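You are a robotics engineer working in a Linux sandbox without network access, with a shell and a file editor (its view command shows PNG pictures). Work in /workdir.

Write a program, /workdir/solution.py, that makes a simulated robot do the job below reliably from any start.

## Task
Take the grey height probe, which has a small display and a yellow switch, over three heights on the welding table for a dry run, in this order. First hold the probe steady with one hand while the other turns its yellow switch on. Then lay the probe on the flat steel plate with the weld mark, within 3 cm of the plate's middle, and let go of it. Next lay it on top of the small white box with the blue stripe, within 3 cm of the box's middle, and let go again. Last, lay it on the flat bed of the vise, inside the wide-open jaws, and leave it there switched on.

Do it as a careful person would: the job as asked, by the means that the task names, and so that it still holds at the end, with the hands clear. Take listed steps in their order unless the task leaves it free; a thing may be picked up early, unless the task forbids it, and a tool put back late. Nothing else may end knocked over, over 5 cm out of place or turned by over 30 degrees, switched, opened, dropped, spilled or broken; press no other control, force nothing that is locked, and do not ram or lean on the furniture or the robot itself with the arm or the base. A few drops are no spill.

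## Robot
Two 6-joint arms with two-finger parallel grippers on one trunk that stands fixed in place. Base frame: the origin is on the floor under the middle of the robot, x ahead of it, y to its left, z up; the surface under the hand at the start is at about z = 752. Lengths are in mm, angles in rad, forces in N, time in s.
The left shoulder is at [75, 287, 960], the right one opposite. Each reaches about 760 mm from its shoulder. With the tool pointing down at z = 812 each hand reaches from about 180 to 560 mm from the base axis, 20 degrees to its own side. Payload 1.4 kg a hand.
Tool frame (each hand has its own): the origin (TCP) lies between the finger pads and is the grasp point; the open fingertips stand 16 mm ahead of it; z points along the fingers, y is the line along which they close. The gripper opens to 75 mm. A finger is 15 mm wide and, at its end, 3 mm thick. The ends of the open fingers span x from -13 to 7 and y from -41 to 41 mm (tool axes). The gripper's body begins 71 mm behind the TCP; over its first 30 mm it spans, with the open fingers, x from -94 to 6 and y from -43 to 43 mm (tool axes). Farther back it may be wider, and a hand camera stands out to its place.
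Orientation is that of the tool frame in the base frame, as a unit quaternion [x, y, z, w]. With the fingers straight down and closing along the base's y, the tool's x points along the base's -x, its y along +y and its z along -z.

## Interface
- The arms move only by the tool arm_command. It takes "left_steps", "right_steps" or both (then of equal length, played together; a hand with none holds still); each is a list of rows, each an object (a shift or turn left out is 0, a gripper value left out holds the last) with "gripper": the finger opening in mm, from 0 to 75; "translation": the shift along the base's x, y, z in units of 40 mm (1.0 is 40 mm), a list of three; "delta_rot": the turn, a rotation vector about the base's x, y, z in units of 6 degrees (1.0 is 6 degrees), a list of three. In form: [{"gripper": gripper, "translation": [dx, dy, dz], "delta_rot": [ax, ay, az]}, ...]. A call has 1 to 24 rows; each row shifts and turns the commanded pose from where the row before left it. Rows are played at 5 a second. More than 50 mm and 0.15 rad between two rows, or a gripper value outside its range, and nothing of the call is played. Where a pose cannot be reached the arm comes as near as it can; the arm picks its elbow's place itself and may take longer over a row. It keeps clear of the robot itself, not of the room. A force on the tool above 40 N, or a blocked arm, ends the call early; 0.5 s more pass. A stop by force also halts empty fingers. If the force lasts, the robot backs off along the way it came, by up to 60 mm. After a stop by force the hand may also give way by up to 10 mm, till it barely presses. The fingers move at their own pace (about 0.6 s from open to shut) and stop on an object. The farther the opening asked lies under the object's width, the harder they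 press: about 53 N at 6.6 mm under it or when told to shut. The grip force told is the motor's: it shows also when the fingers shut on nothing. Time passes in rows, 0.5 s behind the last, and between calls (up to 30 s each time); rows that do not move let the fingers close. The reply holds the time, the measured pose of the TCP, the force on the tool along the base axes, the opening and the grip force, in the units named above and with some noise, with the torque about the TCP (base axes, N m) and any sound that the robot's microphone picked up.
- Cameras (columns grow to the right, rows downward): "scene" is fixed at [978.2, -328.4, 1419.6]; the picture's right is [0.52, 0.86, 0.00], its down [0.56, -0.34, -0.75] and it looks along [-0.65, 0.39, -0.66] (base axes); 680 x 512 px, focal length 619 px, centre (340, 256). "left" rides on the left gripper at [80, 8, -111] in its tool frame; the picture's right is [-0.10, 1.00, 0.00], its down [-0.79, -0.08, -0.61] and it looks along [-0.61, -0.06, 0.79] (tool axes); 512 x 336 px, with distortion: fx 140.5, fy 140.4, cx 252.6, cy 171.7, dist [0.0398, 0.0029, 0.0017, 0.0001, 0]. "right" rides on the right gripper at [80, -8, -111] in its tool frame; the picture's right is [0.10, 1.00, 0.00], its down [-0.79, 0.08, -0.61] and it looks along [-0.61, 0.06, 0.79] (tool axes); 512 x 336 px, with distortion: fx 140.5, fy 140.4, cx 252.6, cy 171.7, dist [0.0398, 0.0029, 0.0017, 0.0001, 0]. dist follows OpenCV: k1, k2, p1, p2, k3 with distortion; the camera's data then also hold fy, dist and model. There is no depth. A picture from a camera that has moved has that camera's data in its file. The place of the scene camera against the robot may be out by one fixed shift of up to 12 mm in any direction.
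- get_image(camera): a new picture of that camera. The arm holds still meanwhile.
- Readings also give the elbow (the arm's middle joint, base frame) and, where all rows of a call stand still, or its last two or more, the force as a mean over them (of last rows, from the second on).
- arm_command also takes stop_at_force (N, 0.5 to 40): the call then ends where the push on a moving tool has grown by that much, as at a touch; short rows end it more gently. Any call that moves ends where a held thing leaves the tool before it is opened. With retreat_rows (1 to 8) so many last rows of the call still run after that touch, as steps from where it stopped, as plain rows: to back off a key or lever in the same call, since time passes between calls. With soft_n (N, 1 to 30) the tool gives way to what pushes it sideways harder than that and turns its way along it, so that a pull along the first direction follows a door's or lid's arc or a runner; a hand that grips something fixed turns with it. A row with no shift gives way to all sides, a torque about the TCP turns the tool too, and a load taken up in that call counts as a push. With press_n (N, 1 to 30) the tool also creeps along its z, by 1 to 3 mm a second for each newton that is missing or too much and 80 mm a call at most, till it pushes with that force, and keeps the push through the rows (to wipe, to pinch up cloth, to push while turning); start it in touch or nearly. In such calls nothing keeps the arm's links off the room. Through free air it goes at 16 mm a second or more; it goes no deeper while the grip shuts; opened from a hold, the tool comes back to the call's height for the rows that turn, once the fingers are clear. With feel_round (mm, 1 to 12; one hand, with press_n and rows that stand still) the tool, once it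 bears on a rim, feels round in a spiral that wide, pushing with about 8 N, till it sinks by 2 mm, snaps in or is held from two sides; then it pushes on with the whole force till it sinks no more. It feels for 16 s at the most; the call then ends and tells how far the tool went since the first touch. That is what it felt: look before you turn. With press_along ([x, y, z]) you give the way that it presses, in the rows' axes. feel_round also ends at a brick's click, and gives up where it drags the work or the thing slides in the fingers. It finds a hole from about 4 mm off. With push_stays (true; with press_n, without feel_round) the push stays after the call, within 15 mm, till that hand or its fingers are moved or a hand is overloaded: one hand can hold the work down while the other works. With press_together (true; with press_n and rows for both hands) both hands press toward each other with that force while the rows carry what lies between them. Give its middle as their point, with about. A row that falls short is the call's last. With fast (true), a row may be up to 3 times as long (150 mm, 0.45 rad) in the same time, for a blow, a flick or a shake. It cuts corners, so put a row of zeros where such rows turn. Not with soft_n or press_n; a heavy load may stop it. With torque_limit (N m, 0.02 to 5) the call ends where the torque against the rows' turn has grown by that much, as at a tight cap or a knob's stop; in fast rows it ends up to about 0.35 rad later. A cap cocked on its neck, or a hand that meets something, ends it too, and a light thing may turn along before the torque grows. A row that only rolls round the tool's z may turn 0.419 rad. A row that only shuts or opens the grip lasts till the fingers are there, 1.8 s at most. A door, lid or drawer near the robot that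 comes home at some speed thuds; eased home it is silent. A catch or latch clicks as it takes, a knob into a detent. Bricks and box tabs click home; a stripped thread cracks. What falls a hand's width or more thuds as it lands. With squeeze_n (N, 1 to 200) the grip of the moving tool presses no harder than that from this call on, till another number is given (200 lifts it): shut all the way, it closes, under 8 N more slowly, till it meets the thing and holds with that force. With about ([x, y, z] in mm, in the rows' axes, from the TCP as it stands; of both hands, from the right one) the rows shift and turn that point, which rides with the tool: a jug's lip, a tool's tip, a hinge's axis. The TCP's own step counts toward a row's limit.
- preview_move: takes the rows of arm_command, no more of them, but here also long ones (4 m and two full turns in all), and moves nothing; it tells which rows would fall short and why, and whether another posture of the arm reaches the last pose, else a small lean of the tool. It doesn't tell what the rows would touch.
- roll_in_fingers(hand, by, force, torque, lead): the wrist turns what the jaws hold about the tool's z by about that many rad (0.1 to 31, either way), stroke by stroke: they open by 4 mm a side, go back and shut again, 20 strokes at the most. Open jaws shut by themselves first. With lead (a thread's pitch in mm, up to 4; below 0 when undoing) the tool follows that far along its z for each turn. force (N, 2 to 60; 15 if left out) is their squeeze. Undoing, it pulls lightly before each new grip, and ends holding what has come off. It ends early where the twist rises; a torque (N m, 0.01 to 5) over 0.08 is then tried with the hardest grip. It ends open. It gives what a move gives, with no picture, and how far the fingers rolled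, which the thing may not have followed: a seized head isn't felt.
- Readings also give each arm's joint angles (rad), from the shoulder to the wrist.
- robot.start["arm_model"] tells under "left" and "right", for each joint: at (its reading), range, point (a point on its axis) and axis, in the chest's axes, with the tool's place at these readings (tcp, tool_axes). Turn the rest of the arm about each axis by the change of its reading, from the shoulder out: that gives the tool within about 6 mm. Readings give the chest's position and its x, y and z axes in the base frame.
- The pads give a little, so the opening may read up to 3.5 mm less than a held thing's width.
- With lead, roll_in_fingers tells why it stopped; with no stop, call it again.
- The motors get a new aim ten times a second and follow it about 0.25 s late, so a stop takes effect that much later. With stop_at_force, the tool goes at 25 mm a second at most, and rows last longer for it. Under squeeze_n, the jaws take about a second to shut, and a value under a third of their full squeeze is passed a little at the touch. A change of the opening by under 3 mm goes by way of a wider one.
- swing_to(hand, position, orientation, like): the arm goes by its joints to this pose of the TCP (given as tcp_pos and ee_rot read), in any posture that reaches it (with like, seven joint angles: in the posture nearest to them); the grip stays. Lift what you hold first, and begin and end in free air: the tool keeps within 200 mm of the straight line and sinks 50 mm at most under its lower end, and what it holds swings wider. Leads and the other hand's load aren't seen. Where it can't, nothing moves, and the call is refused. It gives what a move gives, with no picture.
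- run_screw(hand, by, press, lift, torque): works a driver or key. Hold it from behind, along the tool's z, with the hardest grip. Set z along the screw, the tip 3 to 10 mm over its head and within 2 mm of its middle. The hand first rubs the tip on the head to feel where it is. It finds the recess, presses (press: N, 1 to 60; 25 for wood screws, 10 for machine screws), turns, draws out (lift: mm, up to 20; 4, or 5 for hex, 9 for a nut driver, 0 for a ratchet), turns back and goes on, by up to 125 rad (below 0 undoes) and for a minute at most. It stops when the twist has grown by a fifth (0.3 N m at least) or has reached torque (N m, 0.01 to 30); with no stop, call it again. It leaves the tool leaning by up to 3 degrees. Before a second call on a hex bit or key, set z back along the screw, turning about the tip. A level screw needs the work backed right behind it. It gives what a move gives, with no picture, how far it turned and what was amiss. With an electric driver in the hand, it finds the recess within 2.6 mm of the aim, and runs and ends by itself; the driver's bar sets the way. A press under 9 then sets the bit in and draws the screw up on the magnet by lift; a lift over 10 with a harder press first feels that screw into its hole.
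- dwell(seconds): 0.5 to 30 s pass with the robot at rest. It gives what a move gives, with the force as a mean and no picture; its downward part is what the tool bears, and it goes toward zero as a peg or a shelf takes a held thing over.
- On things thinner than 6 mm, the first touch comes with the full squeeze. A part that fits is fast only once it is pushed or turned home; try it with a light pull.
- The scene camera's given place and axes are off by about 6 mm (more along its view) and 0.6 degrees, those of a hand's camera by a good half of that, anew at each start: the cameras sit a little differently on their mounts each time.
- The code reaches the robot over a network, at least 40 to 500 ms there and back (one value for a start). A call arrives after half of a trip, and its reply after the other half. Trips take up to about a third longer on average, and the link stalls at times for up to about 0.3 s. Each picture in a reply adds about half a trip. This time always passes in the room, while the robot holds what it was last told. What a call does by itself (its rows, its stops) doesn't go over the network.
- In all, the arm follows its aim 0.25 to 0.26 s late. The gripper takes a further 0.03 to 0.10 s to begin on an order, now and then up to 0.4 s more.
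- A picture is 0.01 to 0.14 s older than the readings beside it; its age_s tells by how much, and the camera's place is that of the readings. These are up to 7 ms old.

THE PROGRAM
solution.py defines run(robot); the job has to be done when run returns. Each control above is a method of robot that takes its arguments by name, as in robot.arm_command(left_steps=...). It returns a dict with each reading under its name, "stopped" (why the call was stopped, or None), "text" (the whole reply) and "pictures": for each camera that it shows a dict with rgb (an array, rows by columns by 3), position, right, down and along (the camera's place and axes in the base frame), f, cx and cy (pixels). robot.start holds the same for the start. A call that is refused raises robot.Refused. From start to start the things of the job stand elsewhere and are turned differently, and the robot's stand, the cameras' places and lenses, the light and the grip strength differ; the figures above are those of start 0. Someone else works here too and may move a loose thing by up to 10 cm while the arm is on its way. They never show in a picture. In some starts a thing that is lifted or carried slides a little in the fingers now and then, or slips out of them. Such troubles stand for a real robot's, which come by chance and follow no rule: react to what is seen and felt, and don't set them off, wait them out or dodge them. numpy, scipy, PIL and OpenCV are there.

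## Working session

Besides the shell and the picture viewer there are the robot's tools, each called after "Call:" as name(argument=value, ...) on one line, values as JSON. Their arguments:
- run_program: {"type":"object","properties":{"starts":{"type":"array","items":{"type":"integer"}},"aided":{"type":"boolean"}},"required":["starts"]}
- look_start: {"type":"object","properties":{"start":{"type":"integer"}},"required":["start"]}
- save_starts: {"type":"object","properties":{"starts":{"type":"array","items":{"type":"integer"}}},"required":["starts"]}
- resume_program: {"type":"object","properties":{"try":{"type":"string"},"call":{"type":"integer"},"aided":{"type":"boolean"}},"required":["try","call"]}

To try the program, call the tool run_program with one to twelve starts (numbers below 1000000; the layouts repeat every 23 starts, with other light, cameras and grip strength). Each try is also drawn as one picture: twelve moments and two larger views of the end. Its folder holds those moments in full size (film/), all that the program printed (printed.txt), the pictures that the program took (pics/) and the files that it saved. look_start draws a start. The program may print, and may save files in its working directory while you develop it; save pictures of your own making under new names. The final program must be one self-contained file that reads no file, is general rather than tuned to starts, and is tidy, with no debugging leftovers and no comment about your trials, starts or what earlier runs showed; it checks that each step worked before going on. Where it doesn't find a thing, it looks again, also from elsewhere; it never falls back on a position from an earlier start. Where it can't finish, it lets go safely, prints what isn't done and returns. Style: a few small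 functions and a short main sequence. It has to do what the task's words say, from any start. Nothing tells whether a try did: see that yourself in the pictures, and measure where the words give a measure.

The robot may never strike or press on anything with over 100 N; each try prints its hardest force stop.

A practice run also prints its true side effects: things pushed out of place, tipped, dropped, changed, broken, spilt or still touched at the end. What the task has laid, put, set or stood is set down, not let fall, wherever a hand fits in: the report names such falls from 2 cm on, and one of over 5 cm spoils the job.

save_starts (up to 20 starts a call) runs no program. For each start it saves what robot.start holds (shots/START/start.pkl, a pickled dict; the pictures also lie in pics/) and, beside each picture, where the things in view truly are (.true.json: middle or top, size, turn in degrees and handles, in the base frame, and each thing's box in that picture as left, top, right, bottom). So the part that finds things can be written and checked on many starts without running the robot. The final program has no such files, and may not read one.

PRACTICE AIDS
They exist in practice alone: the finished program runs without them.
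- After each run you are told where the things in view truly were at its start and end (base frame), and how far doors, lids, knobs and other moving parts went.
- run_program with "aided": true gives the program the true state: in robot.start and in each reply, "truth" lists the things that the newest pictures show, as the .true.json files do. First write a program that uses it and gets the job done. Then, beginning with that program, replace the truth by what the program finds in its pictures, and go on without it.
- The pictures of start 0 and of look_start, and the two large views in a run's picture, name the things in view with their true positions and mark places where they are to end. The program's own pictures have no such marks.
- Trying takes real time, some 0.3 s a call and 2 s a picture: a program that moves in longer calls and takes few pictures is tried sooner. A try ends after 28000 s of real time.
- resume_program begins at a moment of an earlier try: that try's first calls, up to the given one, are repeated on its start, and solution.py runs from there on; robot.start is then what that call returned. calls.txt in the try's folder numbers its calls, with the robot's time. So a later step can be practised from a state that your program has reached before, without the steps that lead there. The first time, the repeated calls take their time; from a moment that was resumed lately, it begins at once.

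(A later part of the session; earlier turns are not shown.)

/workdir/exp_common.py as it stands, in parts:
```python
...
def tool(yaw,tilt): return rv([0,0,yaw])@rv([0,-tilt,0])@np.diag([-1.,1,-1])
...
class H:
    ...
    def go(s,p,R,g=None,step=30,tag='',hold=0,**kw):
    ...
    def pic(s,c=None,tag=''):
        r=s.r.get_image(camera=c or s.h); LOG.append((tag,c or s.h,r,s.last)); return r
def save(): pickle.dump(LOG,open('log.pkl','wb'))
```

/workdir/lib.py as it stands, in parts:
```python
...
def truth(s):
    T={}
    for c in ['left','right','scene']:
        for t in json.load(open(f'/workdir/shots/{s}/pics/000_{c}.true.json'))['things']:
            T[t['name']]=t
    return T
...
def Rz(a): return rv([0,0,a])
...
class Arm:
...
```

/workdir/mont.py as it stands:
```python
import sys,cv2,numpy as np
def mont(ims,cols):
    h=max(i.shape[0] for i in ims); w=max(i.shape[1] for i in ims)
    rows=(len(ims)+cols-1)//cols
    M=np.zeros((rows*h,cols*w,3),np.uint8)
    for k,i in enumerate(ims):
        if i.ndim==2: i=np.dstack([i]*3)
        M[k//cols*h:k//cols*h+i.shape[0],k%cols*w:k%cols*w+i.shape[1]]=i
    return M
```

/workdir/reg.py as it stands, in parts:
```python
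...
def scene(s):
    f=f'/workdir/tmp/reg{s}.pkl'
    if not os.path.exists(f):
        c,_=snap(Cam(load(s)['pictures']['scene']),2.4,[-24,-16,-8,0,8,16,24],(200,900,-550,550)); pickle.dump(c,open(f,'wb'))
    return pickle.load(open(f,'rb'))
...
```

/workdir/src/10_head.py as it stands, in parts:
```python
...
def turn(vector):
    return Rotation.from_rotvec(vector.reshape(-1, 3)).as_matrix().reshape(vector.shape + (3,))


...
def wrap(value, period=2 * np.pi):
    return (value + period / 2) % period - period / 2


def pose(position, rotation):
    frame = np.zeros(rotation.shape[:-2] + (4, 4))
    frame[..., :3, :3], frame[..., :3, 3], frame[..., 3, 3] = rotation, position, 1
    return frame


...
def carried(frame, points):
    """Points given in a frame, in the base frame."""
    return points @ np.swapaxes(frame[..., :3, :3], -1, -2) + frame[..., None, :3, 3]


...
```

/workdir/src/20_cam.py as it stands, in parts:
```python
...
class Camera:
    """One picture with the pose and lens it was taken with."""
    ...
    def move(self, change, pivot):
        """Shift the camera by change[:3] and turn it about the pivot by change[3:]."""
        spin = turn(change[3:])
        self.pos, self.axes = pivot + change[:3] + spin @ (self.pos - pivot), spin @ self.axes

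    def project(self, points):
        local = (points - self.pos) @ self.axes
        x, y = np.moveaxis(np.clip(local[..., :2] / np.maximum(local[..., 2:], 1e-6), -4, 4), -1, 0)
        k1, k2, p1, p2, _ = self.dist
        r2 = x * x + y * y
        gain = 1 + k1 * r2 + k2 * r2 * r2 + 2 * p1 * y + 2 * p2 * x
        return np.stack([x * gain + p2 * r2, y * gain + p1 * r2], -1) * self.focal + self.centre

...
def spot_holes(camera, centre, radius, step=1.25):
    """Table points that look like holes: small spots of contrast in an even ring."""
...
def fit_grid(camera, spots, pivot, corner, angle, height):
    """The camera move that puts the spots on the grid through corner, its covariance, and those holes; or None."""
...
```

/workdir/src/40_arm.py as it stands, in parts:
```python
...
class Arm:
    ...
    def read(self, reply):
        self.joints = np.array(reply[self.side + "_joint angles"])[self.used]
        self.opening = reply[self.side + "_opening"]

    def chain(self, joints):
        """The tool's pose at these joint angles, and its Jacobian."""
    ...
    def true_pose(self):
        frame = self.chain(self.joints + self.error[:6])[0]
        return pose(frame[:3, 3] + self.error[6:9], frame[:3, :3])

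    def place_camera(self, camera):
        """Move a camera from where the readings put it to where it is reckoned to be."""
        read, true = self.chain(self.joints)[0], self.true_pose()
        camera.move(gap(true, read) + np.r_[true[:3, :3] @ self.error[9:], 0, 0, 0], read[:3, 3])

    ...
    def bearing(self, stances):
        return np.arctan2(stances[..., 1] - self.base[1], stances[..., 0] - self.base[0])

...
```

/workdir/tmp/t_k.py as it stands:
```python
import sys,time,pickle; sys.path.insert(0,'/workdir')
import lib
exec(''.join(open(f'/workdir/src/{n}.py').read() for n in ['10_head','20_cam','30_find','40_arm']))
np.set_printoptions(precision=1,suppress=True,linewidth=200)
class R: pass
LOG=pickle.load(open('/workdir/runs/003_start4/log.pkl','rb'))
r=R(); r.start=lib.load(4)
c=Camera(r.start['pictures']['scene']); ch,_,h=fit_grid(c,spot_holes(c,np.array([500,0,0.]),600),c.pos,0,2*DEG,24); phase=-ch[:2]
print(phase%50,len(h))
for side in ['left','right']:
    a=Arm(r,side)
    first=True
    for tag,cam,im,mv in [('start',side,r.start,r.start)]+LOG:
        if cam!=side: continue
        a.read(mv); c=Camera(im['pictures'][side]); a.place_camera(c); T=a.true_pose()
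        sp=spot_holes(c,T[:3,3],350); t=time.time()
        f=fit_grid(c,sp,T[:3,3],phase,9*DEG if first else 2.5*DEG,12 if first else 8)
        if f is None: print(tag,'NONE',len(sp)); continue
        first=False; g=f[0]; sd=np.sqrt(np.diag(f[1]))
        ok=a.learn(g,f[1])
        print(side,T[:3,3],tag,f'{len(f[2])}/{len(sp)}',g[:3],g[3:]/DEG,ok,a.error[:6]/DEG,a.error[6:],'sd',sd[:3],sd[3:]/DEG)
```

View /workdir/runs/003_start4/pics/065_scene.png

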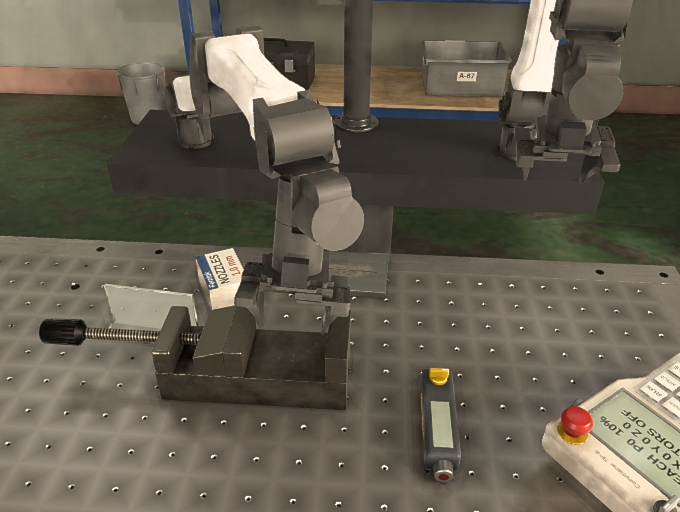

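```bash
cd /workdir; cat > tmp/t_k4.py <<'E'
exec(open('/workdir/tmp/t_k.py').read().split("for side in")[0])
c.move(np.r_[0,0,ch[2:]],c.pos); scene=c
res=[]
for tag,cam,im,mv in [('start','right',r.start,r.start),('start','left',r.start,r.start)]+LOG:
    if cam=='scene': last=im; continue
    a=Arm(r,cam); a.read(mv); c=Camera(im['pictures'][cam]); T=a.chain(a.joints)[0]
    a.error[:6]=np.radians([-0.7,0.3,0,3.7,2.2,-0.9] if cam=='right' else [1.3,0,0,0,3,-6.3]); a.error[6:9]=[10,0,0] if cam=='right' else [0,-11,0]
    a.place_camera(c); T1=a.true_pose()
    f=fit_grid(c,spot_holes(c,T[:3,3],350),T1[:3,3],phase,6*DEG,30)
    if f is None: print('none'); continue
    S=pose(T1[:3,3]+f[0][:3],turn(f[0][3:])@T1[:3,:3]); g=gap(S,T); b=a.bearing(T[:3,3]); Rz=turn(np.array([0,0,-b]))
    print(cam,(a.joints*1000).astype(int),len(f[2]),'radial frame',Rz@g[:3],Rz@g[3:]/DEG)
    res.append((T,T1,S))
im=cv2.resize((255*(last['pictures']['scene']['rgb'][:,:,::-1]/255.)**0.6).astype(np.uint8),None,fx=5,fy=5,interpolation=cv2.INTER_CUBIC)
for T,col in zip(res[-1],[(255,0,0),(0,0,255),(0,255,0)]):
    for p in scene.project(carried(T,np.array([[0,39,16.],[0,-39,16],[-94,43,-71],[-94,-43,-71]]))): cv2.circle(im,tuple(((p+.5)*5).astype(int)),5,col,-1)
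cv2.imwrite('tmp/a.png',im[1100:1900,1000:2000])
E
OMP_NUM_THREADS=1 python3 tmp/t_k4.py
```

```text
[22.6 13.5] 106
right [ 696  152 1477 1503 1574  695] 32 radial frame [ -9.5 -17.4   1.8] [-1.6  3.9  0.3]
left [ 457  147 1484 1508 1580  461] 50 radial frame [ 3.4 -7.7 -0.2] [ 3.1  0.2 -7.5]
left [ 264  476 1346 1314 1576  260] 59 radial frame [ 1.3 -9.6  0.8] [ 2.8  0.3 -7.6]
left [ 260  525 1532 1070 1578  257] 55 radial frame [  1.2 -10.6   1.5] [ 2.9  0.2 -7.6]
left [ 260  593 1644  892 1578  257] 49 radial frame [  1.5 -10.3   1.6] [ 2.8  0.3 -7.6]
left [ 258  532 1569 1051 1578  257] 56 radial frame [  1.3 -10.2   0.6] [ 2.9 -0.1 -7.8]
left [ 232  710 1251 1173 1578  232] 55 radial frame [  1.  -10.9   1. ] [ 2.9  0.1 -7.6]
left [ 250  543 1546 1059 1576  246] 52 radial frame [ 1.5 -8.3  1.2] [ 2.8  0.4 -7.4]
left [ 370  576 1466 1093 1576  367] 55 radial frame [ 3.3 -8.5  0.9] [ 3.   0.1 -7.4]
left [ 258  552 1534 1073 1576  258] 55 radial frame [ 0.9 -9.9  0.9] [ 2.8  0.2 -7.6]
left [ 325  122 2150  377 1724  284] 52 radial frame [ 0.1 -8.6  2. ] [ 5.7  1.2 -5.3]
left [ 258  518 1562 1056 1574  258] 55 radial frame [  1.3 -10.3   1.2] [ 3.  -0.  -7.6]
left [ 328  529 1559 1056 1573 -361] 41 radial frame [ 2.2 -6.7  1.5] [ 3.1 -0.  -7.4]
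left [ 260  532 1548 1063 1573  250] 49 radial frame [ 2.7 -9.4  1.2] [ 2.6  0.8 -7.7]
left [ 318  869  960  717 1745  267] 52 radial frame [  0.3 -12.4   0.9] [ 6.2  1.7 -4.3]
left [ 319  890 1063  588 1745  267] 40 radial frame [ -0.8 -12.9   2.4] [ 6.1  1.7 -4.3]
left [ 319  918 1129  494 1745  267] 31 radial frame [ -1.  -12.2   2.3] [ 6.   1.8 -4.6]
left [ 319  904  946  726 1749  267] 51 radial frame [ -0.6 -12.7   1.5] [ 6.1  1.9 -4.5]
left [ 597  377 1770  820 1592   79] 40 radial frame [ 4.7 -7.1  1.4] [ 4.5  0.4 -6.9]
left [ 599  375 1773  824 1588   77] 48 radial frame [ 3.8 -6.2  0.4] [ 4.3 -0.  -7. ]
left [ 597  375 1773  824 1587   75] 40 radial frame [ 4.9 -6.3  1.3] [ 4.3  0.3 -6.9]
right [ 646  574 1189 1374 1573  648] 44 radial frame [ -7.3 -16.2   2.4] [-1.7  4.1  0.5]
right [ 642  604 1407 1117 1574  644] 41 radial frame [ -9.4 -15.6   2.9] [-1.8  4.   0.5]
right [ 707  639 1368 1126 1574   17] 22 radial frame [ -6.6 -17.9   3.5] [-2.3  4.3 -0.1]
right [ 777  630 1412 1117 1571 -607] 21 radial frame [ -5.1 -19.7   4.4] [-2.3  4.   0.4]
right [ 522 1126  311 1288 1768  447] 28 radial frame [ 10.9 -36.  -33.3] [-1.6  9.6  0.2]
right [ 518 1063  677 1056 1768  445] 26 radial frame [-20.1 -11.8 -17. ] [-1.7  7.4  0.1]
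```

View /workdir/tmp/a.png

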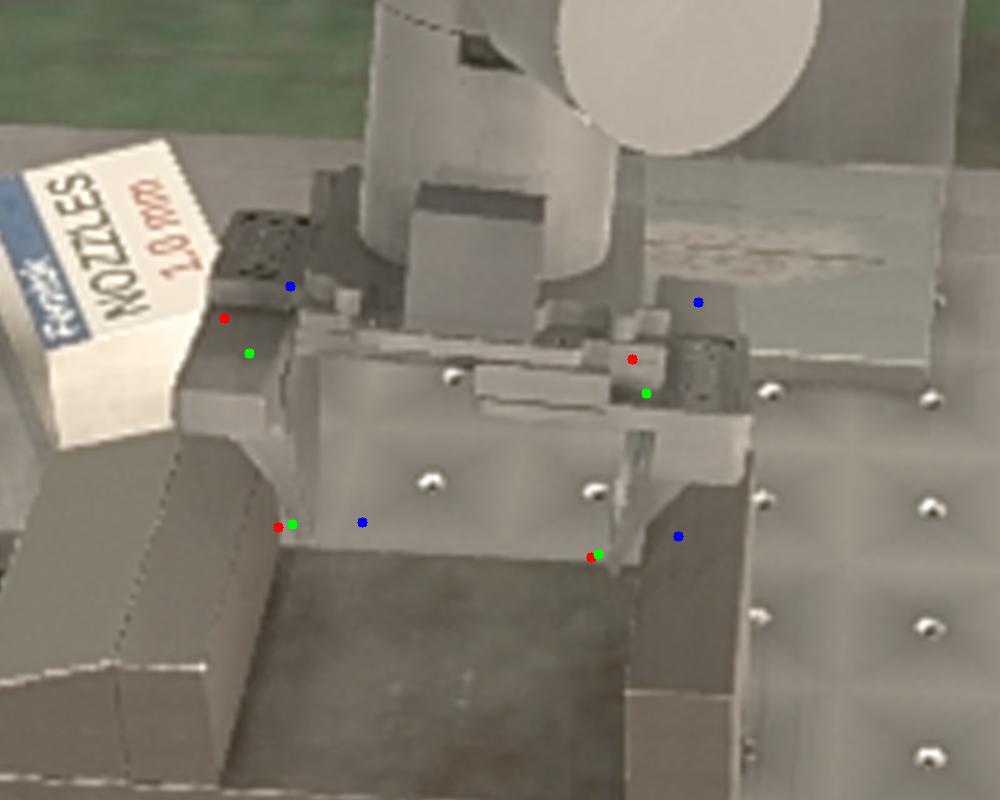

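```bash
cd /workdir; cat > tmp/t_k5.py <<'E'
exec(open('/workdir/tmp/t_k.py').read().split("for side in")[0])
from mont import mont
ims=[]
off=np.r_[wrap(phase-[23,20],50),0]
def boxe(x0,x1,y0,y1,z0,z1):
    P=np.array(list(itertools.product([x0,x1],[y0,y1],[z0,z1])),float)+off
    return [np.linspace(P[i],P[i|k],12) for i in range(8) for k in (1,2,4) if not i&k]
E=boxe(506,594,-41+36.5,-41+62,802,842)+boxe(506,594,-41-86,-41-63.5,802,842)+boxe(610-75,610+75,115,155,752,782)
for tag,cam,im,mv in LOG[-3:-1]:
    a=Arm(r,cam); a.read(mv); c=Camera(im['pictures'][cam]); T=a.chain(a.joints)[0]
    a.error[:6]=np.radians([-0.7,0.3,0,3.7,2.2,-0.9]); a.error[6:9]=[10,0,0]
    a.place_camera(c); T1=a.true_pose()
    f=fit_grid(c,spot_holes(c,T[:3,3],350),T1[:3,3],phase,6*DEG,30)
    for k in range(2):
        I=cv2.resize((255*(c.rgb[:,:,::-1]/255.)**0.6).astype(np.uint8),None,fx=2,fy=2,interpolation=cv2.INTER_CUBIC)
        for e in E: cv2.polylines(I,[((c.project(e)+.5)*2).astype(np.int32)],False,(0,0,255) if k==0 else (0,255,0),1)
        for x in range(8,16):
            for y in range(-6,6):
                cv2.circle(I,tuple(((c.project(np.r_[phase+[50*x,50*y],752])+.5)*2).astype(int)),4,(255,0,0),1)
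        ims.append(I); c.move(f[0],T1[:3,3])
cv2.imwrite('tmp/a.png',mont(ims,2))
E
OMP_NUM_THREADS=1 python3 tmp/t_k5.py; python3 -c "
from lib import *
print(truth(4)['laser height probe'])"
```

```text
[22.6 13.5] 106
{'name': 'laser height probe', 'centre': [615.0, 135.0, 767.0], 'size': [151.0, 40.0, 30.0], 'yaw': 0.0, 'tilt': 0, 'foot_top_z': [752.0, 782.0], 'box': [420, 369, 461, 482]}
```

View /workdir/tmp/a.png

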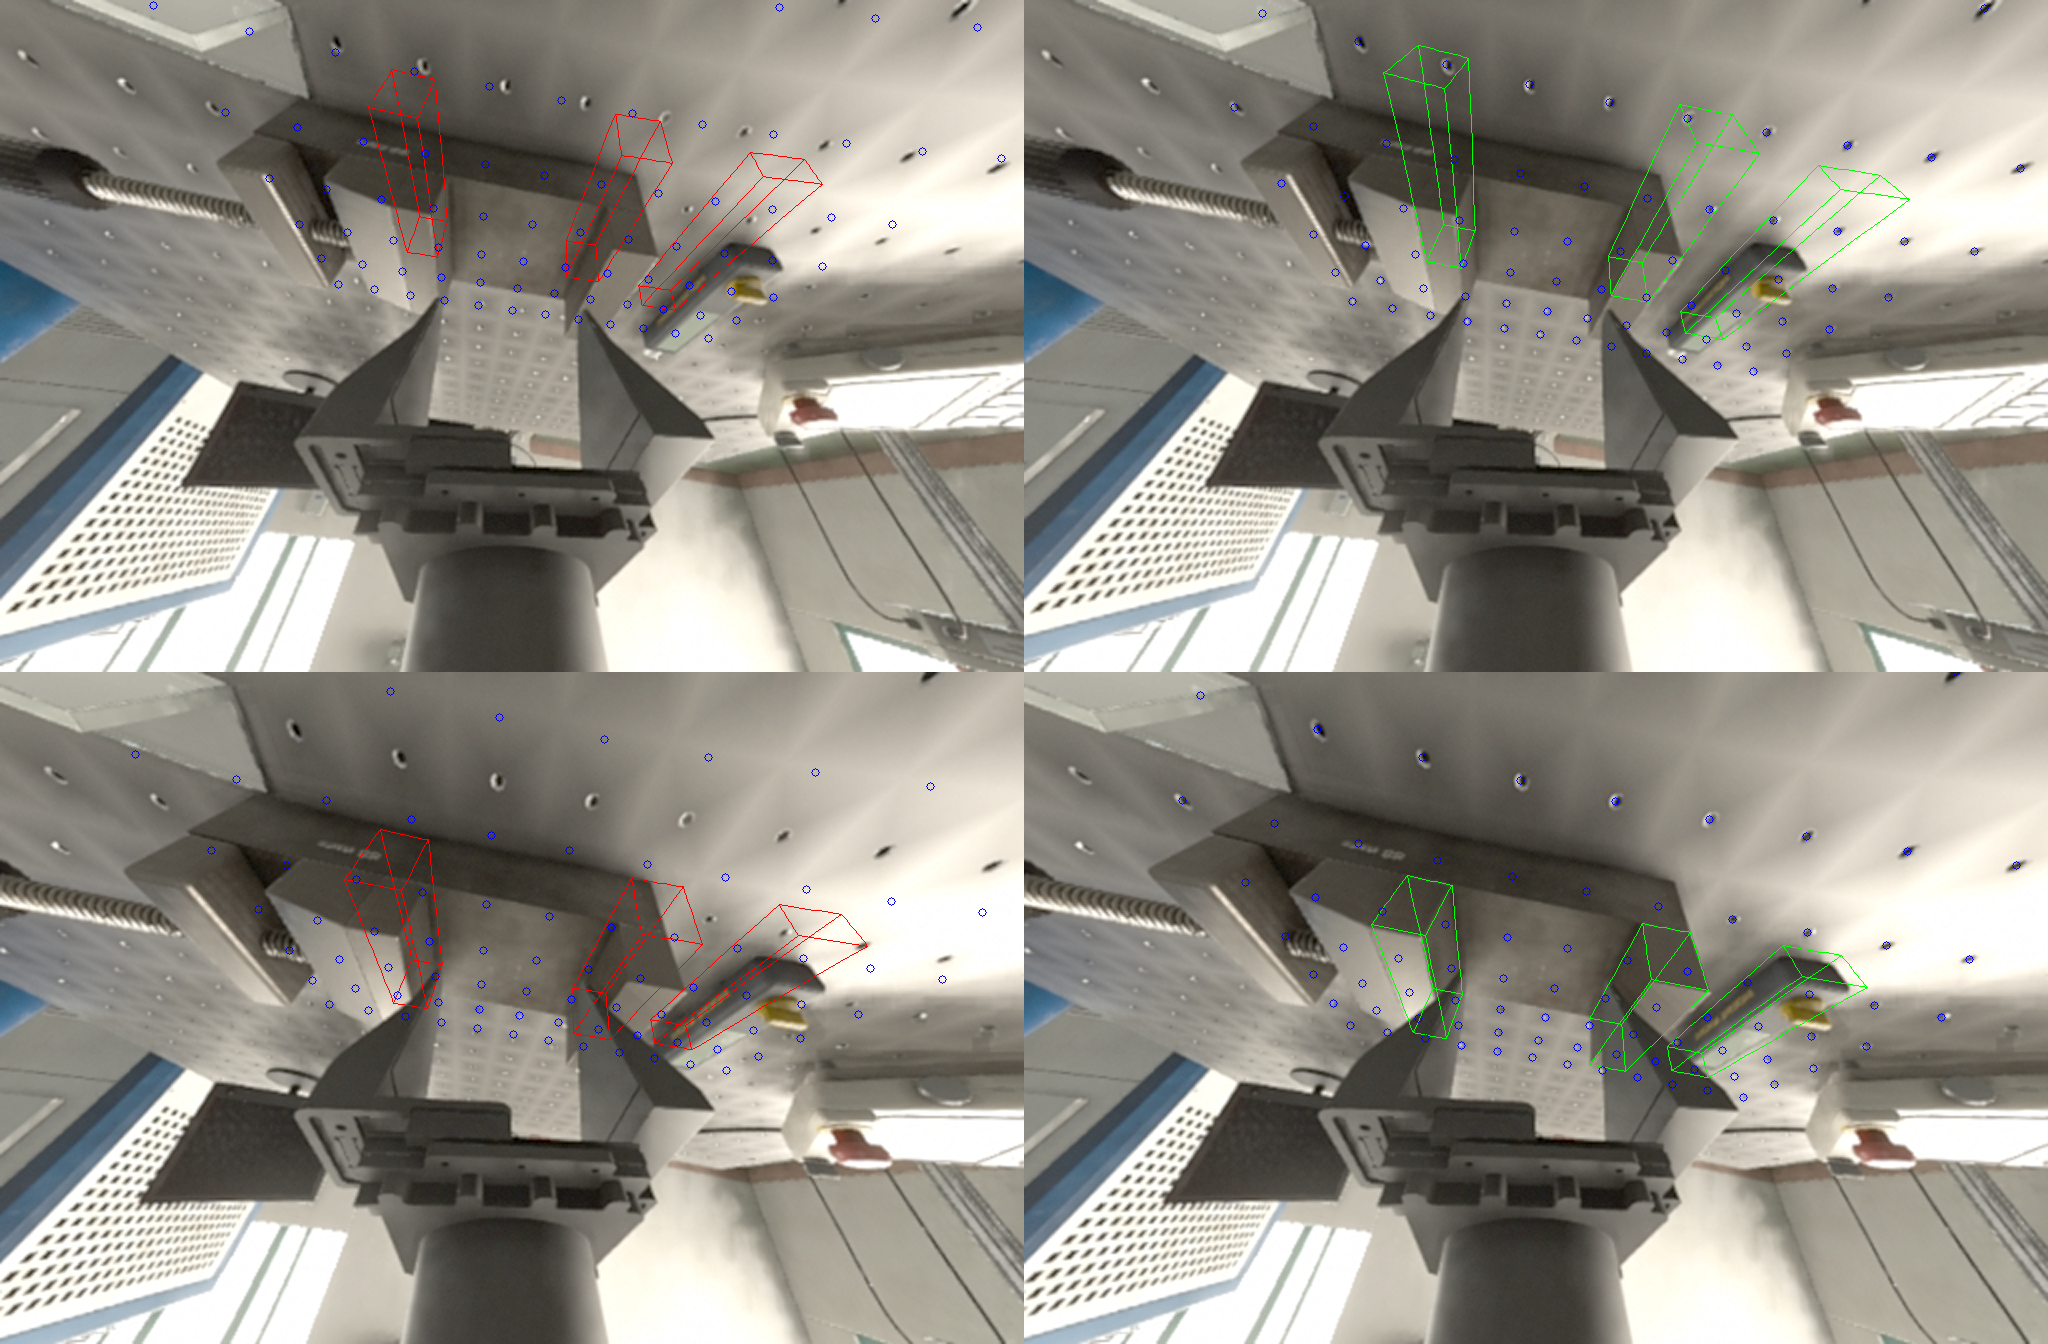

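```bash
cd /workdir; cat > tmp/exp2.py <<'E'
def run(robot):
    rad=np.radians
    for h,sg in (('right',-1),('left',1)):
        A=H(robot,h); az=-sg*rad(25)
        def P(r,z): return [60+r*np.cos(az),300*sg+r*np.sin(az),z]
        if h=='right':
            L=H(robot,'left'); L.go([300,330,1000],tool(0,0))
        else:
            A=L
        for r,z,t in [(350,950,0),(400,950,20),(450,950,20),(480,950,20),(500,950,20),(515,950,20),(500,950,20),(450,950,20),(550,930,35),(590,930,35),(610,930,35),(640,900,45),(690,900,45),(600,900,45),(500,900,45),(400,900,20),(400,900,0),(440,900,0)]:
            A.go(P(r,z),tool(az,rad(t)),tag=f'{r} {z} {t}',hold=2); A.pic(tag=f'{r} {z} {t}')
            if 'out of reach' in A.last['text']: print('OUT'); A.cp,A.cR=A.pose()
        A.go([300,330*sg,1000],tool(0,0))
    save()
E
cat exp_common.py tmp/exp2.py > solution.py
```

```text
(no output)
```

Call:
run_program(starts=[4,7,14], aided=true)

```text
start 4: the program ran to its end; ended at 65 s after 75 calls; force stops 0; side effects: none; picture: runs/007_start4/film.png
truly, at the start (base frame, mm): laser height probe middle [615.0, 135.0, 767.0], turned 0.0 degrees; probe switch middle [560.0, 135.0, 789.0], turned to -0.0 degrees (shut 0.0, open 60.0); weld test plate middle [318.0, 0.0, 758.0], turned 87.0 degrees; nozzle box middle [377.0, -184.0, 777.0], turned -153.0 degrees; vise bed top [550.0, -41.0, 802.0], turned -90.0 degrees; vise jaw middle [550.0, -135.0, 822.0], slid to 30.0 (shut -70.0, open 36.0); clear spatter guard middle [477.0, -269.0, 787.0], turned -96.0 degrees; machine vise middle [550.0, -99.0, 798.0], turned -90.0 degrees; pendant enabling button middle [605.0, 295.0, 796.0], slid to -0.0 (shut 0.0, open 3.0); vise screw middle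 [550.0, -313.0, 821.0], turned to 2700.0 degrees (shut 0.0, open 360.0); RUN key middle [588.0, 384.0, 812.0], slid to -0.0 (shut 0.0, open 2.0); HOLD key middle [571.0, 406.0, 812.0], slid to -0.0 (shut 0.0, open 2.0); pendant stop button middle [660.0, 271.0, 836.0], slid to 0.0 (shut 0.0, open 6.0); GAS key middle [553.0, 429.0, 812.0], slid to -0.0 (shut 0.0, open 2.0); CLEAR key middle [536.0, 451.0, 812.0], slid to -0.0 (shut 0.0, open 2.0); SPEED key middle [611.0, 402.0, 812.0], slid to -0.0 (shut 0.0, open 2.0)
truly, at the end (base frame, mm): laser height probe middle [615.0, 135.0, 767.0], turned 0.0 degrees; probe switch middle [560.0, 135.0, 789.0], turned to -0.0 degrees (shut 0.0, open 60.0); weld test plate middle [318.0, 0.0, 758.0], turned 87.0 degrees; nozzle box middle [377.0, -184.0, 777.0], turned -153.0 degrees; vise bed top [550.0, -41.0, 802.0], turned -90.0 degrees; clear spatter guard middle [477.0, -269.0, 787.0], turned -96.0 degrees; vise screw middle [550.0, -313.0, 821.0], turned to 2700.0 degrees (shut 0.0, open 360.0); CLEAR key middle [536.0, 451.0, 812.0], slid to -0.0 (shut 0.0, open 2.0); GAS key middle [553.0, 429.0, 812.0], slid to -0.0 (shut 0.0, open 2.0); HOLD key middle [571.0, 406.0, 812.0], slid to -0.0 (shut 0.0, open 2.0); HOME key middle [559.0, 469.0, 812.0], slid to -0.0 (shut 0.0, open 2.0); RUN key middle [588.0, 384.0, 812.0], slid to -0.0 (shut 0.0, open 2.0); DEL key middle [576.0, 447.0, 812.0], slid to -0.0 (shut 0.0, open 2.0); REC key middle [594.0, 424.0, 812.0], slid to -0.0 (shut 0.0, open 2.0); vise jaw middle [550.0, -135.0, 822.0], slid to 30.0 (shut -70.0, open 36.0); pendant enabling button middle [605.0, 295.0, 796.0], slid to -0.0 (shut 0.0, open 3.0)
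truly, parts that move: probe switch turns from 0 (shut) to 60 (open) degrees: -0 at the start, -0 to -0 on the way, -0 at the end; vise jaw slides from -70 (shut) to 36 (open) mm: 30 at the start, 30 to 30 on the way, 30 at the end; pendant enabling button slides from 0 (shut) to 3 (open) mm: -0 at the start, -0 to -0 on the way, -0 at the end; vise screw turns from 0 (shut) to 360 (open) degrees: 2700 at the start, 2700 to 2700 on the way, 2700 at the end; RUN key slides from 0 (shut) to 2 (open) mm: -0 at the start, -0 to -0 on the way, -0 at the end; HOLD key slides from 0 (shut) to 2 (open) mm: -0 at the start, -0 to -0 on the way, -0 at the end; pendant stop button slides from 0 (shut) to 6 (open) mm: 0 at the start, 0 to 0 on the way, 0 at the end; GAS key slides from 0 (shut) to 2 (open) mm: -0 at the start, -0 to -0 on the way, -0 at the end
ne []
 right t 33.5 cmd [ 300. -330. 1000.] err [ -1.8   1.  -12.4] [ 0.2  1.6 -0.2] F [5.0, -0.6, 2.6] op 75.1 0.1 None []
350 950 0 left t 35.9 cmd [377.2 152.1 950. ] err [-2.6  2.8  3.9] [-0.3 -0.3  0.5] F [-4.8, 2.8, -1.6] op 74.7 0.1 None []
400 950 20 left t 37.6 cmd [422.5 131.  950. ] err [-0.6  0.7 -1.7] [0.1 0.7 0.2] F [5.6, -2.0, 0.2] op 74.7 0.1 None []
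450 950 20 left t 39.2 cmd [467.8 109.8 950. ] err [-2.3  0.6  0.9] [-0.4 -0.3  0.2] F [-4.5, 3.2, -2.5] op 74.7 0.1 None []
480 950 20 left t 40.6 cmd [495.   97.1 950. ] err [-2.1  1.6  2.8] [-0.4 -0.4  0.2] F [-11.2, 5.3, -3.8] op 74.7 0.1 None []
500 950 20 left t 42.0 cmd [513.2  88.7 950. ] err [-1.8  1.5  2.8] [-0.4 -0.4  0.1] F [-5.6, 2.4, -2.3] op 74.7 0.1 None []
515 950 20 left t 43.4 cmd [526.7  82.4 950. ] err [-0.8  0.8  4. ] [-0.4 -0.5  0.1] F [-4.8, 2.0, -1.5] op 74.7 0.1 None []
500 950 20 left t 44.7 cmd [513.2  88.7 950. ] err [-1.9  1.2 -8.9] [0.5 1.3 0.1] F [6.3, -3.2, 1.8] op 74.7 0.1 None []
450 950 20 left t 46.3 cmd [467.8 109.8 950. ] err [-0.2  1.  -5.4] [0.3 1.  0. ] F [4.6, -2.9, 1.0] op 74.7 0.1 None []
550 930 35 left t 48.2 cmd [558.5  67.6 930. ] err [-2.9  1.6  3.6] [-0.1  0.2 -0. ] F [-7.1, 2.5, -0.9] op 74.7 0.0 None []
590 930 35 left t 49.8 cmd [594.7  50.7 930. ] err [1.  0.3 4.9] [-0.5 -0.7  0.1] F [-7.6, 4.1, -1.6] op 74.7 0.2 None []
610 930 35 left t 50.8 cmd [612.8  42.2 930. ] err [-8.4  4.3  1. ] [-0.2 -0.1  0.1] F [-5.4, 1.5, -0.4] op 74.7 0.1 None []
OUT
640 900 45 left t 52.4 cmd [640.   29.5 900. ] err [ -2.7  -0.6 -21.6] [ 0.7  2.1 -0.1] F [14.8, -6.1, 1.0] op 74.7 0.1 None []
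690 900 45 left t 53.4 cmd [685.4   8.4 900. ] err [-27.9  10.1  18.8] [-1.4 -2.5 -0.1] F [-2.9, 0.9, 0.5] op 74.7 0.2 None []
OUT
600 900 45 left t 55.1 cmd [603.8  46.4 900. ] err [ -5.2   4.2 -28.2] [ 1.6  3.1 -0.1] F [5.1, -2.9, -0.8] op 74.7 0.1 None []
500 900 45 left t 57.1 cmd [513.2  88.7 900. ] err [ -4.2   3.2 -26. ] [ 1.9  3.4 -0.3] F [3.6, -1.5, -1.0] op 74.7 0.1 None []
400 900 20 left t 59.1 cmd [422.5 131.  900. ] err [ -5.8   5.6 -25.5] [ 1.9  3.3 -0.2] F [1.2, 0.2, -2.9] op 74.7 0.1 None []
400 900 0 left t 60.9 cmd [422.5 131.  900. ] err [ -5.1   5.  -17.2] [ 1.5  1.9 -0.3] F [-5.7, 1.1, 0.7] op 74.7 0.1 None []
440 900 0 left t 62.5 cmd [458.8 114.  900. ] err [ -4.5   5.  -15.3] [ 1.3  1.8 -0.2] F [-6.4, 3.5, -0.9] op 74.7 0.1 None []
 left t 65.2 cmd [ 300.  330. 1000.] err [ -4.4   4.1 -19.7] [ 0.3  2.6 -0.3] F [4.0, -0.6, 0.6] op 74.7 0.1 None []

start 7: the program ran to its end; ended at 67 s after 75 calls; force stops 0; side effects: none; picture: runs/007_start7/film.png
truly, at the start (base frame, mm): laser height probe middle [438.0, 216.0, 767.0], turned 0.0 degrees; probe switch middle [383.0, 216.0, 789.0], turned to -0.0 degrees (shut 0.0, open 60.0); weld test plate middle [287.0, -52.0, 758.0], turned 33.0 degrees; nozzle box middle [396.0, -264.0, 777.0], turned 54.0 degrees; vise bed top [595.0, -31.0, 802.0], turned -90.0 degrees; clear spatter guard middle [522.0, -259.0, 787.0], turned -96.0 degrees; vise screw middle [595.0, -303.0, 821.0], turned to 2700.0 degrees (shut 0.0, open 360.0); vise jaw middle [595.0, -125.0, 822.0], slid to 30.0 (shut -70.0, open 36.0); machine vise middle [595.0, -89.0, 798.0], turned -90.0 degrees; CLEAR key middle [486.0, 551.0, 812.0], slid to -0.0 (shut 0.0, open 2.0); GAS key middle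 [503.0, 529.0, 812.0], slid to -0.0 (shut 0.0, open 2.0); HOLD key middle [521.0, 506.0, 812.0], slid to -0.0 (shut 0.0, open 2.0); HOME key middle [509.0, 569.0, 812.0], slid to -0.0 (shut 0.0, open 2.0); DEL key middle [526.0, 547.0, 812.0], slid to -0.0 (shut 0.0, open 2.0); RUN key middle [538.0, 484.0, 812.0], slid to -0.0 (shut 0.0, open 2.0); REC key middle [544.0, 524.0, 812.0], slid to -0.0 (shut 0.0, open 2.0)
truly, at the end (base frame, mm): laser height probe middle [438.0, 216.0, 767.0], turned 0.0 degrees; probe switch middle [383.0, 216.0, 789.0], turned to -0.0 degrees (shut 0.0, open 60.0); weld test plate middle [287.0, -52.0, 758.0], turned 33.0 degrees; nozzle box middle [396.0, -264.0, 777.0], turned 54.0 degrees; vise bed top [595.0, -31.0, 802.0], turned -90.0 degrees; clear spatter guard middle [522.0, -259.0, 787.0], turned -96.0 degrees; pendant enabling button middle [555.0, 395.0, 796.0], slid to -0.0 (shut 0.0, open 3.0); HOLD key middle [521.0, 506.0, 812.0], slid to -0.0 (shut 0.0, open 2.0); RUN key middle [538.0, 484.0, 812.0], slid to -0.0 (shut 0.0, open 2.0); GAS key middle [503.0, 529.0, 812.0], slid to -0.0 (shut 0.0, open 2.0); vise screw middle [595.0, -303.0, 821.0], turned to 2700.0 degrees (shut 0.0, open 360.0); pendant stop button middle [610.0, 371.0, 836.0], slid to 0.0 (shut 0.0, open 6.0); REC key middle [544.0, 524.0, 812.0], slid to -0.0 (shut 0.0, open 2.0); SPEED key middle [561.0, 502.0, 812.0], slid to -0.0 (shut 0.0, open 2.0); DEL key middle [526.0, 547.0, 812.0], slid to -0.0 (shut 0.0, open 2.0); X plus key middle [567.0, 542.0, 812.0], slid to -0.0 (shut 0.0, open 2.0)
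truly, parts that move: probe switch turns from 0 (shut) to 60 (open) degrees: -0 at the start, -0 to -0 on the way, -0 at the end; vise screw turns from 0 (shut) to 360 (open) degrees: 2700 at the start, 2700 to 2700 on the way, 2700 at the end; vise jaw slides from -70 (shut) to 36 (open) mm: 30 at the start, 30 to 30 on the way, 30 at the end; CLEAR key slides from 0 (shut) to 2 (open) mm: -0 at the start, -0 to -0 on the way, -0 at the end; GAS key slides from 0 (shut) to 2 (open) mm: -0 at the start, -0 to -0 on the way, -0 at the end; HOLD key slides from 0 (shut) to 2 (open) mm: -0 at the start, -0 to -0 on the way, -0 at the end; HOME key slides from 0 (shut) to 2 (open) mm: -0 at the start, -0 to -0 on the way, -0 at the end; DEL key slides from 0 (shut) to 2 (open) mm: -0 at the start, -0 to -0 on the way, -0 at the end
, -2.4] op 75.0 0.2 None []
 right t 34.4 cmd [ 300. -330. 1000.] err [  0.4  -1.4 -12.7] [-0.3  1.1 -0.1] F [1.1, 0.7, -0.6] op 75.0 0.2 None []
350 950 0 left t 36.8 cmd [377.2 152.1 950. ] err [1.2 1.  2.8] [-0.2 -0.2  0.2] F [-4.9, 1.8, -2.0] op 74.8 0.0 None []
400 950 20 left t 38.7 cmd [422.5 131.  950. ] err [ 1.8  0.9 -2.9] [0.5 0.7 0.3] F [4.1, -2.7, 2.1] op 74.8 0.1 None []
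450 950 20 left t 40.3 cmd [467.8 109.8 950. ] err [-0.3  2.1  2.8] [ 0.1 -0.3  0.2] F [-5.4, 3.2, -1.3] op 74.8 0.0 None []
480 950 20 left t 41.7 cmd [495.   97.1 950. ] err [0.6 1.9 3.9] [ 0.1 -0.3  0.2] F [-5.6, 2.8, -3.1] op 74.8 0.0 None []
500 950 20 left t 43.2 cmd [513.2  88.7 950. ] err [1.  1.7 4.6] [ 0.1 -0.3  0.2] F [-12.3, 5.9, -4.9] op 74.8 0.0 None []
515 950 20 left t 44.6 cmd [526.7  82.4 950. ] err [1.6 1.6 5.8] [-0.1 -0.5  0.1] F [-5.9, 4.0, -2.7] op 74.8 0.0 None []
500 950 20 left t 46.0 cmd [513.2  88.7 950. ] err [-0.3  1.9 -6.1] [0.8 1.2 0.2] F [9.0, -3.1, 3.0] op 74.8 0.1 None []
450 950 20 left t 47.7 cmd [467.8 109.8 950. ] err [ 0.7  1.5 -4.8] [0.4 0.7 0.2] F [4.6, -2.2, 1.2] op 74.8 0.1 None []
550 930 35 left t 49.7 cmd [558.5  67.6 930. ] err [-0.4  1.1  3.7] [ 0.1 -0.3  0.3] F [-2.6, 1.6, 0.4] op 74.8 0.1 None []
590 930 35 left t 51.3 cmd [594.7  50.7 930. ] err [1.  0.8 6.3] [-0.3 -0.8  0.3] F [-7.3, 4.5, -2.8] op 74.8 0.1 None []
610 930 35 left t 52.3 cmd [612.8  42.2 930. ] err [-7.   4.7  2.4] [-0.1 -0.5  0.4] F [-6.7, 2.3, -0.6] op 74.8 0.2 None []
OUT
640 900 45 left t 53.9 cmd [640.   29.5 900. ] err [ -2.6   1.1 -12.9] [0.8 1.7 0.1] F [12.4, -6.4, 1.4] op 74.8 0.1 None []
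690 900 45 left t 55.0 cmd [685.4   8.4 900. ] err [-29.7  13.8  10.4] [-0.4 -1.2  0.1] F [-6.8, 3.0, 0.5] op 74.8 0.1 None []
OUT
600 900 45 left t 56.9 cmd [603.8  46.4 900. ] err [ -1.4   1.8 -15.6] [0.8 1.7 0.2] F [11.3, -5.4, 0.4] op 74.8 0.0 None []
500 900 45 left t 59.0 cmd [513.2  88.7 900. ] err [ -3.9   0.9 -18.5] [ 1.1  2.2 -0. ] F [4.9, -2.0, -0.1] op 74.8 0.0 None []
400 900 20 left t 61.0 cmd [422.5 131.  900. ] err [ -5.5   0.6 -19.4] [ 0.9  2.5 -0.3] F [0.3, -0.1, -2.3] op 74.8 0.2 None []
400 900 0 left t 62.8 cmd [422.5 131.  900. ] err [-4.5  0.1 -9.8] [ 0.   1.3 -0.3] F [-5.5, 2.4, -0.7] op 74.8 0.1 None []
440 900 0 left t 64.4 cmd [458.8 114.  900. ] err [-3.6 -0.4 -9.5] [ 0.   1.2 -0.4] F [-12.7, 4.7, -2.6] op 74.8 0.1 None []
 left t 67.3 cmd [ 300.  330. 1000.] err [ -1.3  -0.4 -14.6] [-0.3  1.8 -0.2] F [2.9, -1.4, 1.4] op 74.8 0.1 None []

start 14: the program ran to its end; ended at 101 s after 75 calls; force stops 0; side effects: none; picture: runs/007_start14/film.png
truly, at the start (base frame, mm): laser height probe middle [546.0, 186.0, 767.0], turned 0.0 degrees; probe switch middle [491.0, 186.0, 789.0], turned to -0.0 degrees (shut 0.0, open 60.0); weld test plate middle [330.0, 112.0, 758.0], turned 6.0 degrees; nozzle box middle [321.0, -178.0, 777.0], turned 33.0 degrees; vise bed top [595.0, -2.0, 802.0], turned -90.0 degrees; clear spatter guard middle [522.0, -230.0, 787.0], turned -96.0 degrees; vise screw middle [595.0, -274.0, 821.0], turned to 2700.0 degrees (shut 0.0, open 360.0); vise jaw middle [595.0, -96.0, 822.0], slid to 30.0 (shut -70.0, open 36.0); machine vise middle [595.0, -60.0, 798.0], turned -90.0 degrees; pendant enabling button middle [555.0, 395.0, 796.0], slid to -0.0 (shut 0.0, open 3.0); pendant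 stop button middle [610.0, 371.0, 836.0], slid to 0.0 (shut 0.0, open 6.0); RUN key middle [538.0, 484.0, 812.0], slid to -0.0 (shut 0.0, open 2.0); HOLD key middle [521.0, 506.0, 812.0], slid to -0.0 (shut 0.0, open 2.0); GAS key middle [503.0, 529.0, 812.0], slid to -0.0 (shut 0.0, open 2.0); CLEAR key middle [486.0, 551.0, 812.0], slid to -0.0 (shut 0.0, open 2.0); SPEED key middle [561.0, 502.0, 812.0], slid to -0.0 (shut 0.0, open 2.0)
truly, at the end (base frame, mm): laser height probe middle [546.0, 186.0, 767.0], turned 0.0 degrees; probe switch middle [491.0, 186.0, 789.0], turned to -0.0 degrees (shut 0.0, open 60.0); weld test plate middle [330.0, 112.0, 758.0], turned 6.0 degrees; nozzle box middle [321.0, -178.0, 777.0], turned 33.0 degrees; vise bed top [595.0, -2.0, 802.0], turned -90.0 degrees; clear spatter guard middle [522.0, -230.0, 787.0], turned -96.0 degrees; pendant enabling button middle [555.0, 395.0, 796.0], slid to -0.0 (shut 0.0, open 3.0); HOLD key middle [521.0, 506.0, 812.0], slid to -0.0 (shut 0.0, open 2.0); RUN key middle [538.0, 484.0, 812.0], slid to -0.0 (shut 0.0, open 2.0); GAS key middle [503.0, 529.0, 812.0], slid to -0.0 (shut 0.0, open 2.0); CLEAR key middle [486.0, 551.0, 812.0], slid to -0.0 (shut 0.0, open 2.0); vise screw middle [595.0, -274.0, 821.0], turned to 2700.0 degrees (shut 0.0, open 360.0); pendant stop button middle [610.0, 371.0, 836.0], slid to 0.0 (shut 0.0, open 6.0); REC key middle [544.0, 524.0, 812.0], slid to -0.0 (shut 0.0, open 2.0); SPEED key middle [561.0, 502.0, 812.0], slid to -0.0 (shut 0.0, open 2.0); DEL key middle [526.0, 547.0, 812.0], slid to -0.0 (shut 0.0, open 2.0)
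truly, parts that move: probe switch turns from 0 (shut) to 60 (open) degrees: -0 at the start, -0 to -0 on the way, -0 at the end; vise screw turns from 0 (shut) to 360 (open) degrees: 2700 at the start, 2700 to 2700 on the way, 2700 at the end; vise jaw slides from -70 (shut) to 36 (open) mm: 30 at the start, 30 to 30 on the way, 30 at the end; pendant enabling button slides from 0 (shut) to 3 (open) mm: -0 at the start, -0 to -0 on the way, -0 at the end; pendant stop button slides from 0 (shut) to 6 (open) mm: 0 at the start, 0 to 0 on the way, 0 at the end; RUN key slides from 0 (shut) to 2 (open) mm: -0 at the start, -0 to -0 on the way, -0 at the end; HOLD key slides from 0 (shut) to 2 (open) mm: -0 at the start, -0 to -0 on the way, -0 at the end; GAS key slides from 0 (shut) to 2 (open) mm: -0 at the start, -0 to -0 on the way, -0 at the end
] op 75.0 0.3 None []
 right t 51.2 cmd [ 300. -330. 1000.] err [ 3.2  0.2 -5. ] [0.1 0.3 0.1] F [3.4, 0.5, 0.3] op 75.0 0.1 None []
350 950 0 left t 54.0 cmd [377.2 152.1 950. ] err [-2.5  1.6  3.1] [-0.5 -0.1  0.2] F [-4.4, 1.5, -1.6] op 74.8 0.1 None []
400 950 20 left t 56.8 cmd [422.5 131.  950. ] err [ 0.4  0.2 -1.8] [0.1 0.9 0.2] F [4.6, -1.7, 1.7] op 74.8 0.0 None []
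450 950 20 left t 59.3 cmd [467.8 109.8 950. ] err [-2.2  1.3  3.1] [-0.3 -0.1  0.2] F [-5.0, 3.4, -3.1] op 74.8 0.0 None []
480 950 20 left t 61.6 cmd [495.   97.1 950. ] err [-0.7  0.7  3.6] [-0.4 -0.2  0.2] F [-5.9, 3.0, -2.0] op 74.8 0.1 None []
500 950 20 left t 63.9 cmd [513.2  88.7 950. ] err [-0.7  1.3  3.9] [-0.3 -0.1  0.2] F [-6.7, 3.4, -2.3] op 74.8 0.1 None []
515 950 20 left t 66.3 cmd [526.7  82.4 950. ] err [-0.   0.2  4.3] [-0.4 -0.2  0.2] F [-6.5, 3.0, -2.1] op 74.8 0.1 None []
500 950 20 left t 68.7 cmd [513.2  88.7 950. ] err [-1.   0.3 -6.8] [0.2 1.3 0.1] F [5.4, -1.6, 0.9] op 74.8 0.0 None []
450 950 20 left t 71.3 cmd [467.8 109.8 950. ] err [ 0.8 -0.1 -3.5] [0.1 0.9 0.2] F [4.7, -2.6, 1.8] op 74.8 0.0 None []
550 930 35 left t 74.2 cmd [558.5  67.6 930. ] err [-4.4  2.3  2.9] [-0.   0.2  0.3] F [-6.8, 2.8, -1.2] op 74.8 0.0 None []
590 930 35 left t 76.7 cmd [594.7  50.7 930. ] err [-0.7  0.5  5.8] [-0.4 -0.5  0.1] F [-8.0, 2.9, -2.0] op 74.8 0.1 None []
610 930 35 left t 78.6 cmd [612.8  42.2 930. ] err [-8.   3.4  6.6] [-0.4 -0.6  0.1] F [-4.6, 2.7, 0.2] op 74.8 0.1 None []
OUT
640 900 45 left t 81.2 cmd [640.   29.5 900. ] err [ 1.1 -0.  -3.4] [0.2 0.2 0.2] F [2.3, -2.1, 2.0] op 74.8 0.0 None []
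690 900 45 left t 83.0 cmd [685.4   8.4 900. ] err [-31.   15.5   1.8] [-0.1 -0.3  0.1] F [-4.6, 2.3, 1.2] op 74.8 0.1 None []
OUT
600 900 45 left t 85.6 cmd [603.8  46.4 900. ] err [ -1.7   0.3 -16.8] [ 0.8  1.5 -0.1] F [7.5, -2.1, -1.0] op 74.8 0.1 None []
500 900 45 left t 88.5 cmd [513.2  88.7 900. ] err [ -1.1   0.8 -13.8] [ 0.9  1.6 -0. ] F [4.5, -2.3, -0.5] op 74.8 0.1 None []
400 900 20 left t 91.4 cmd [422.5 131.  900. ] err [ -3.3   1.4 -16. ] [ 0.7  1.7 -0.3] F [1.7, -0.8, -1.6] op 74.8 0.2 None []
400 900 0 left t 94.3 cmd [422.5 131.  900. ] err [-2.2  0.7 -7.3] [ 0.2  0.8 -0.4] F [-5.0, 2.6, -0.8] op 74.8 0.0 None []
440 900 0 left t 96.9 cmd [458.8 114.  900. ] err [-1.5 -0.5 -4.5] [ 0.   0.6 -0.5] F [-7.9, 3.4, -1.6] op 74.8 0.1 None []
 left t 100.7 cmd [ 300.  330. 1000.] err [  1.5  -1.9 -10.8] [ 0.2  0.6 -0.3] F [4.8, -1.0, 3.4] op 74.8 0.0 None []
```

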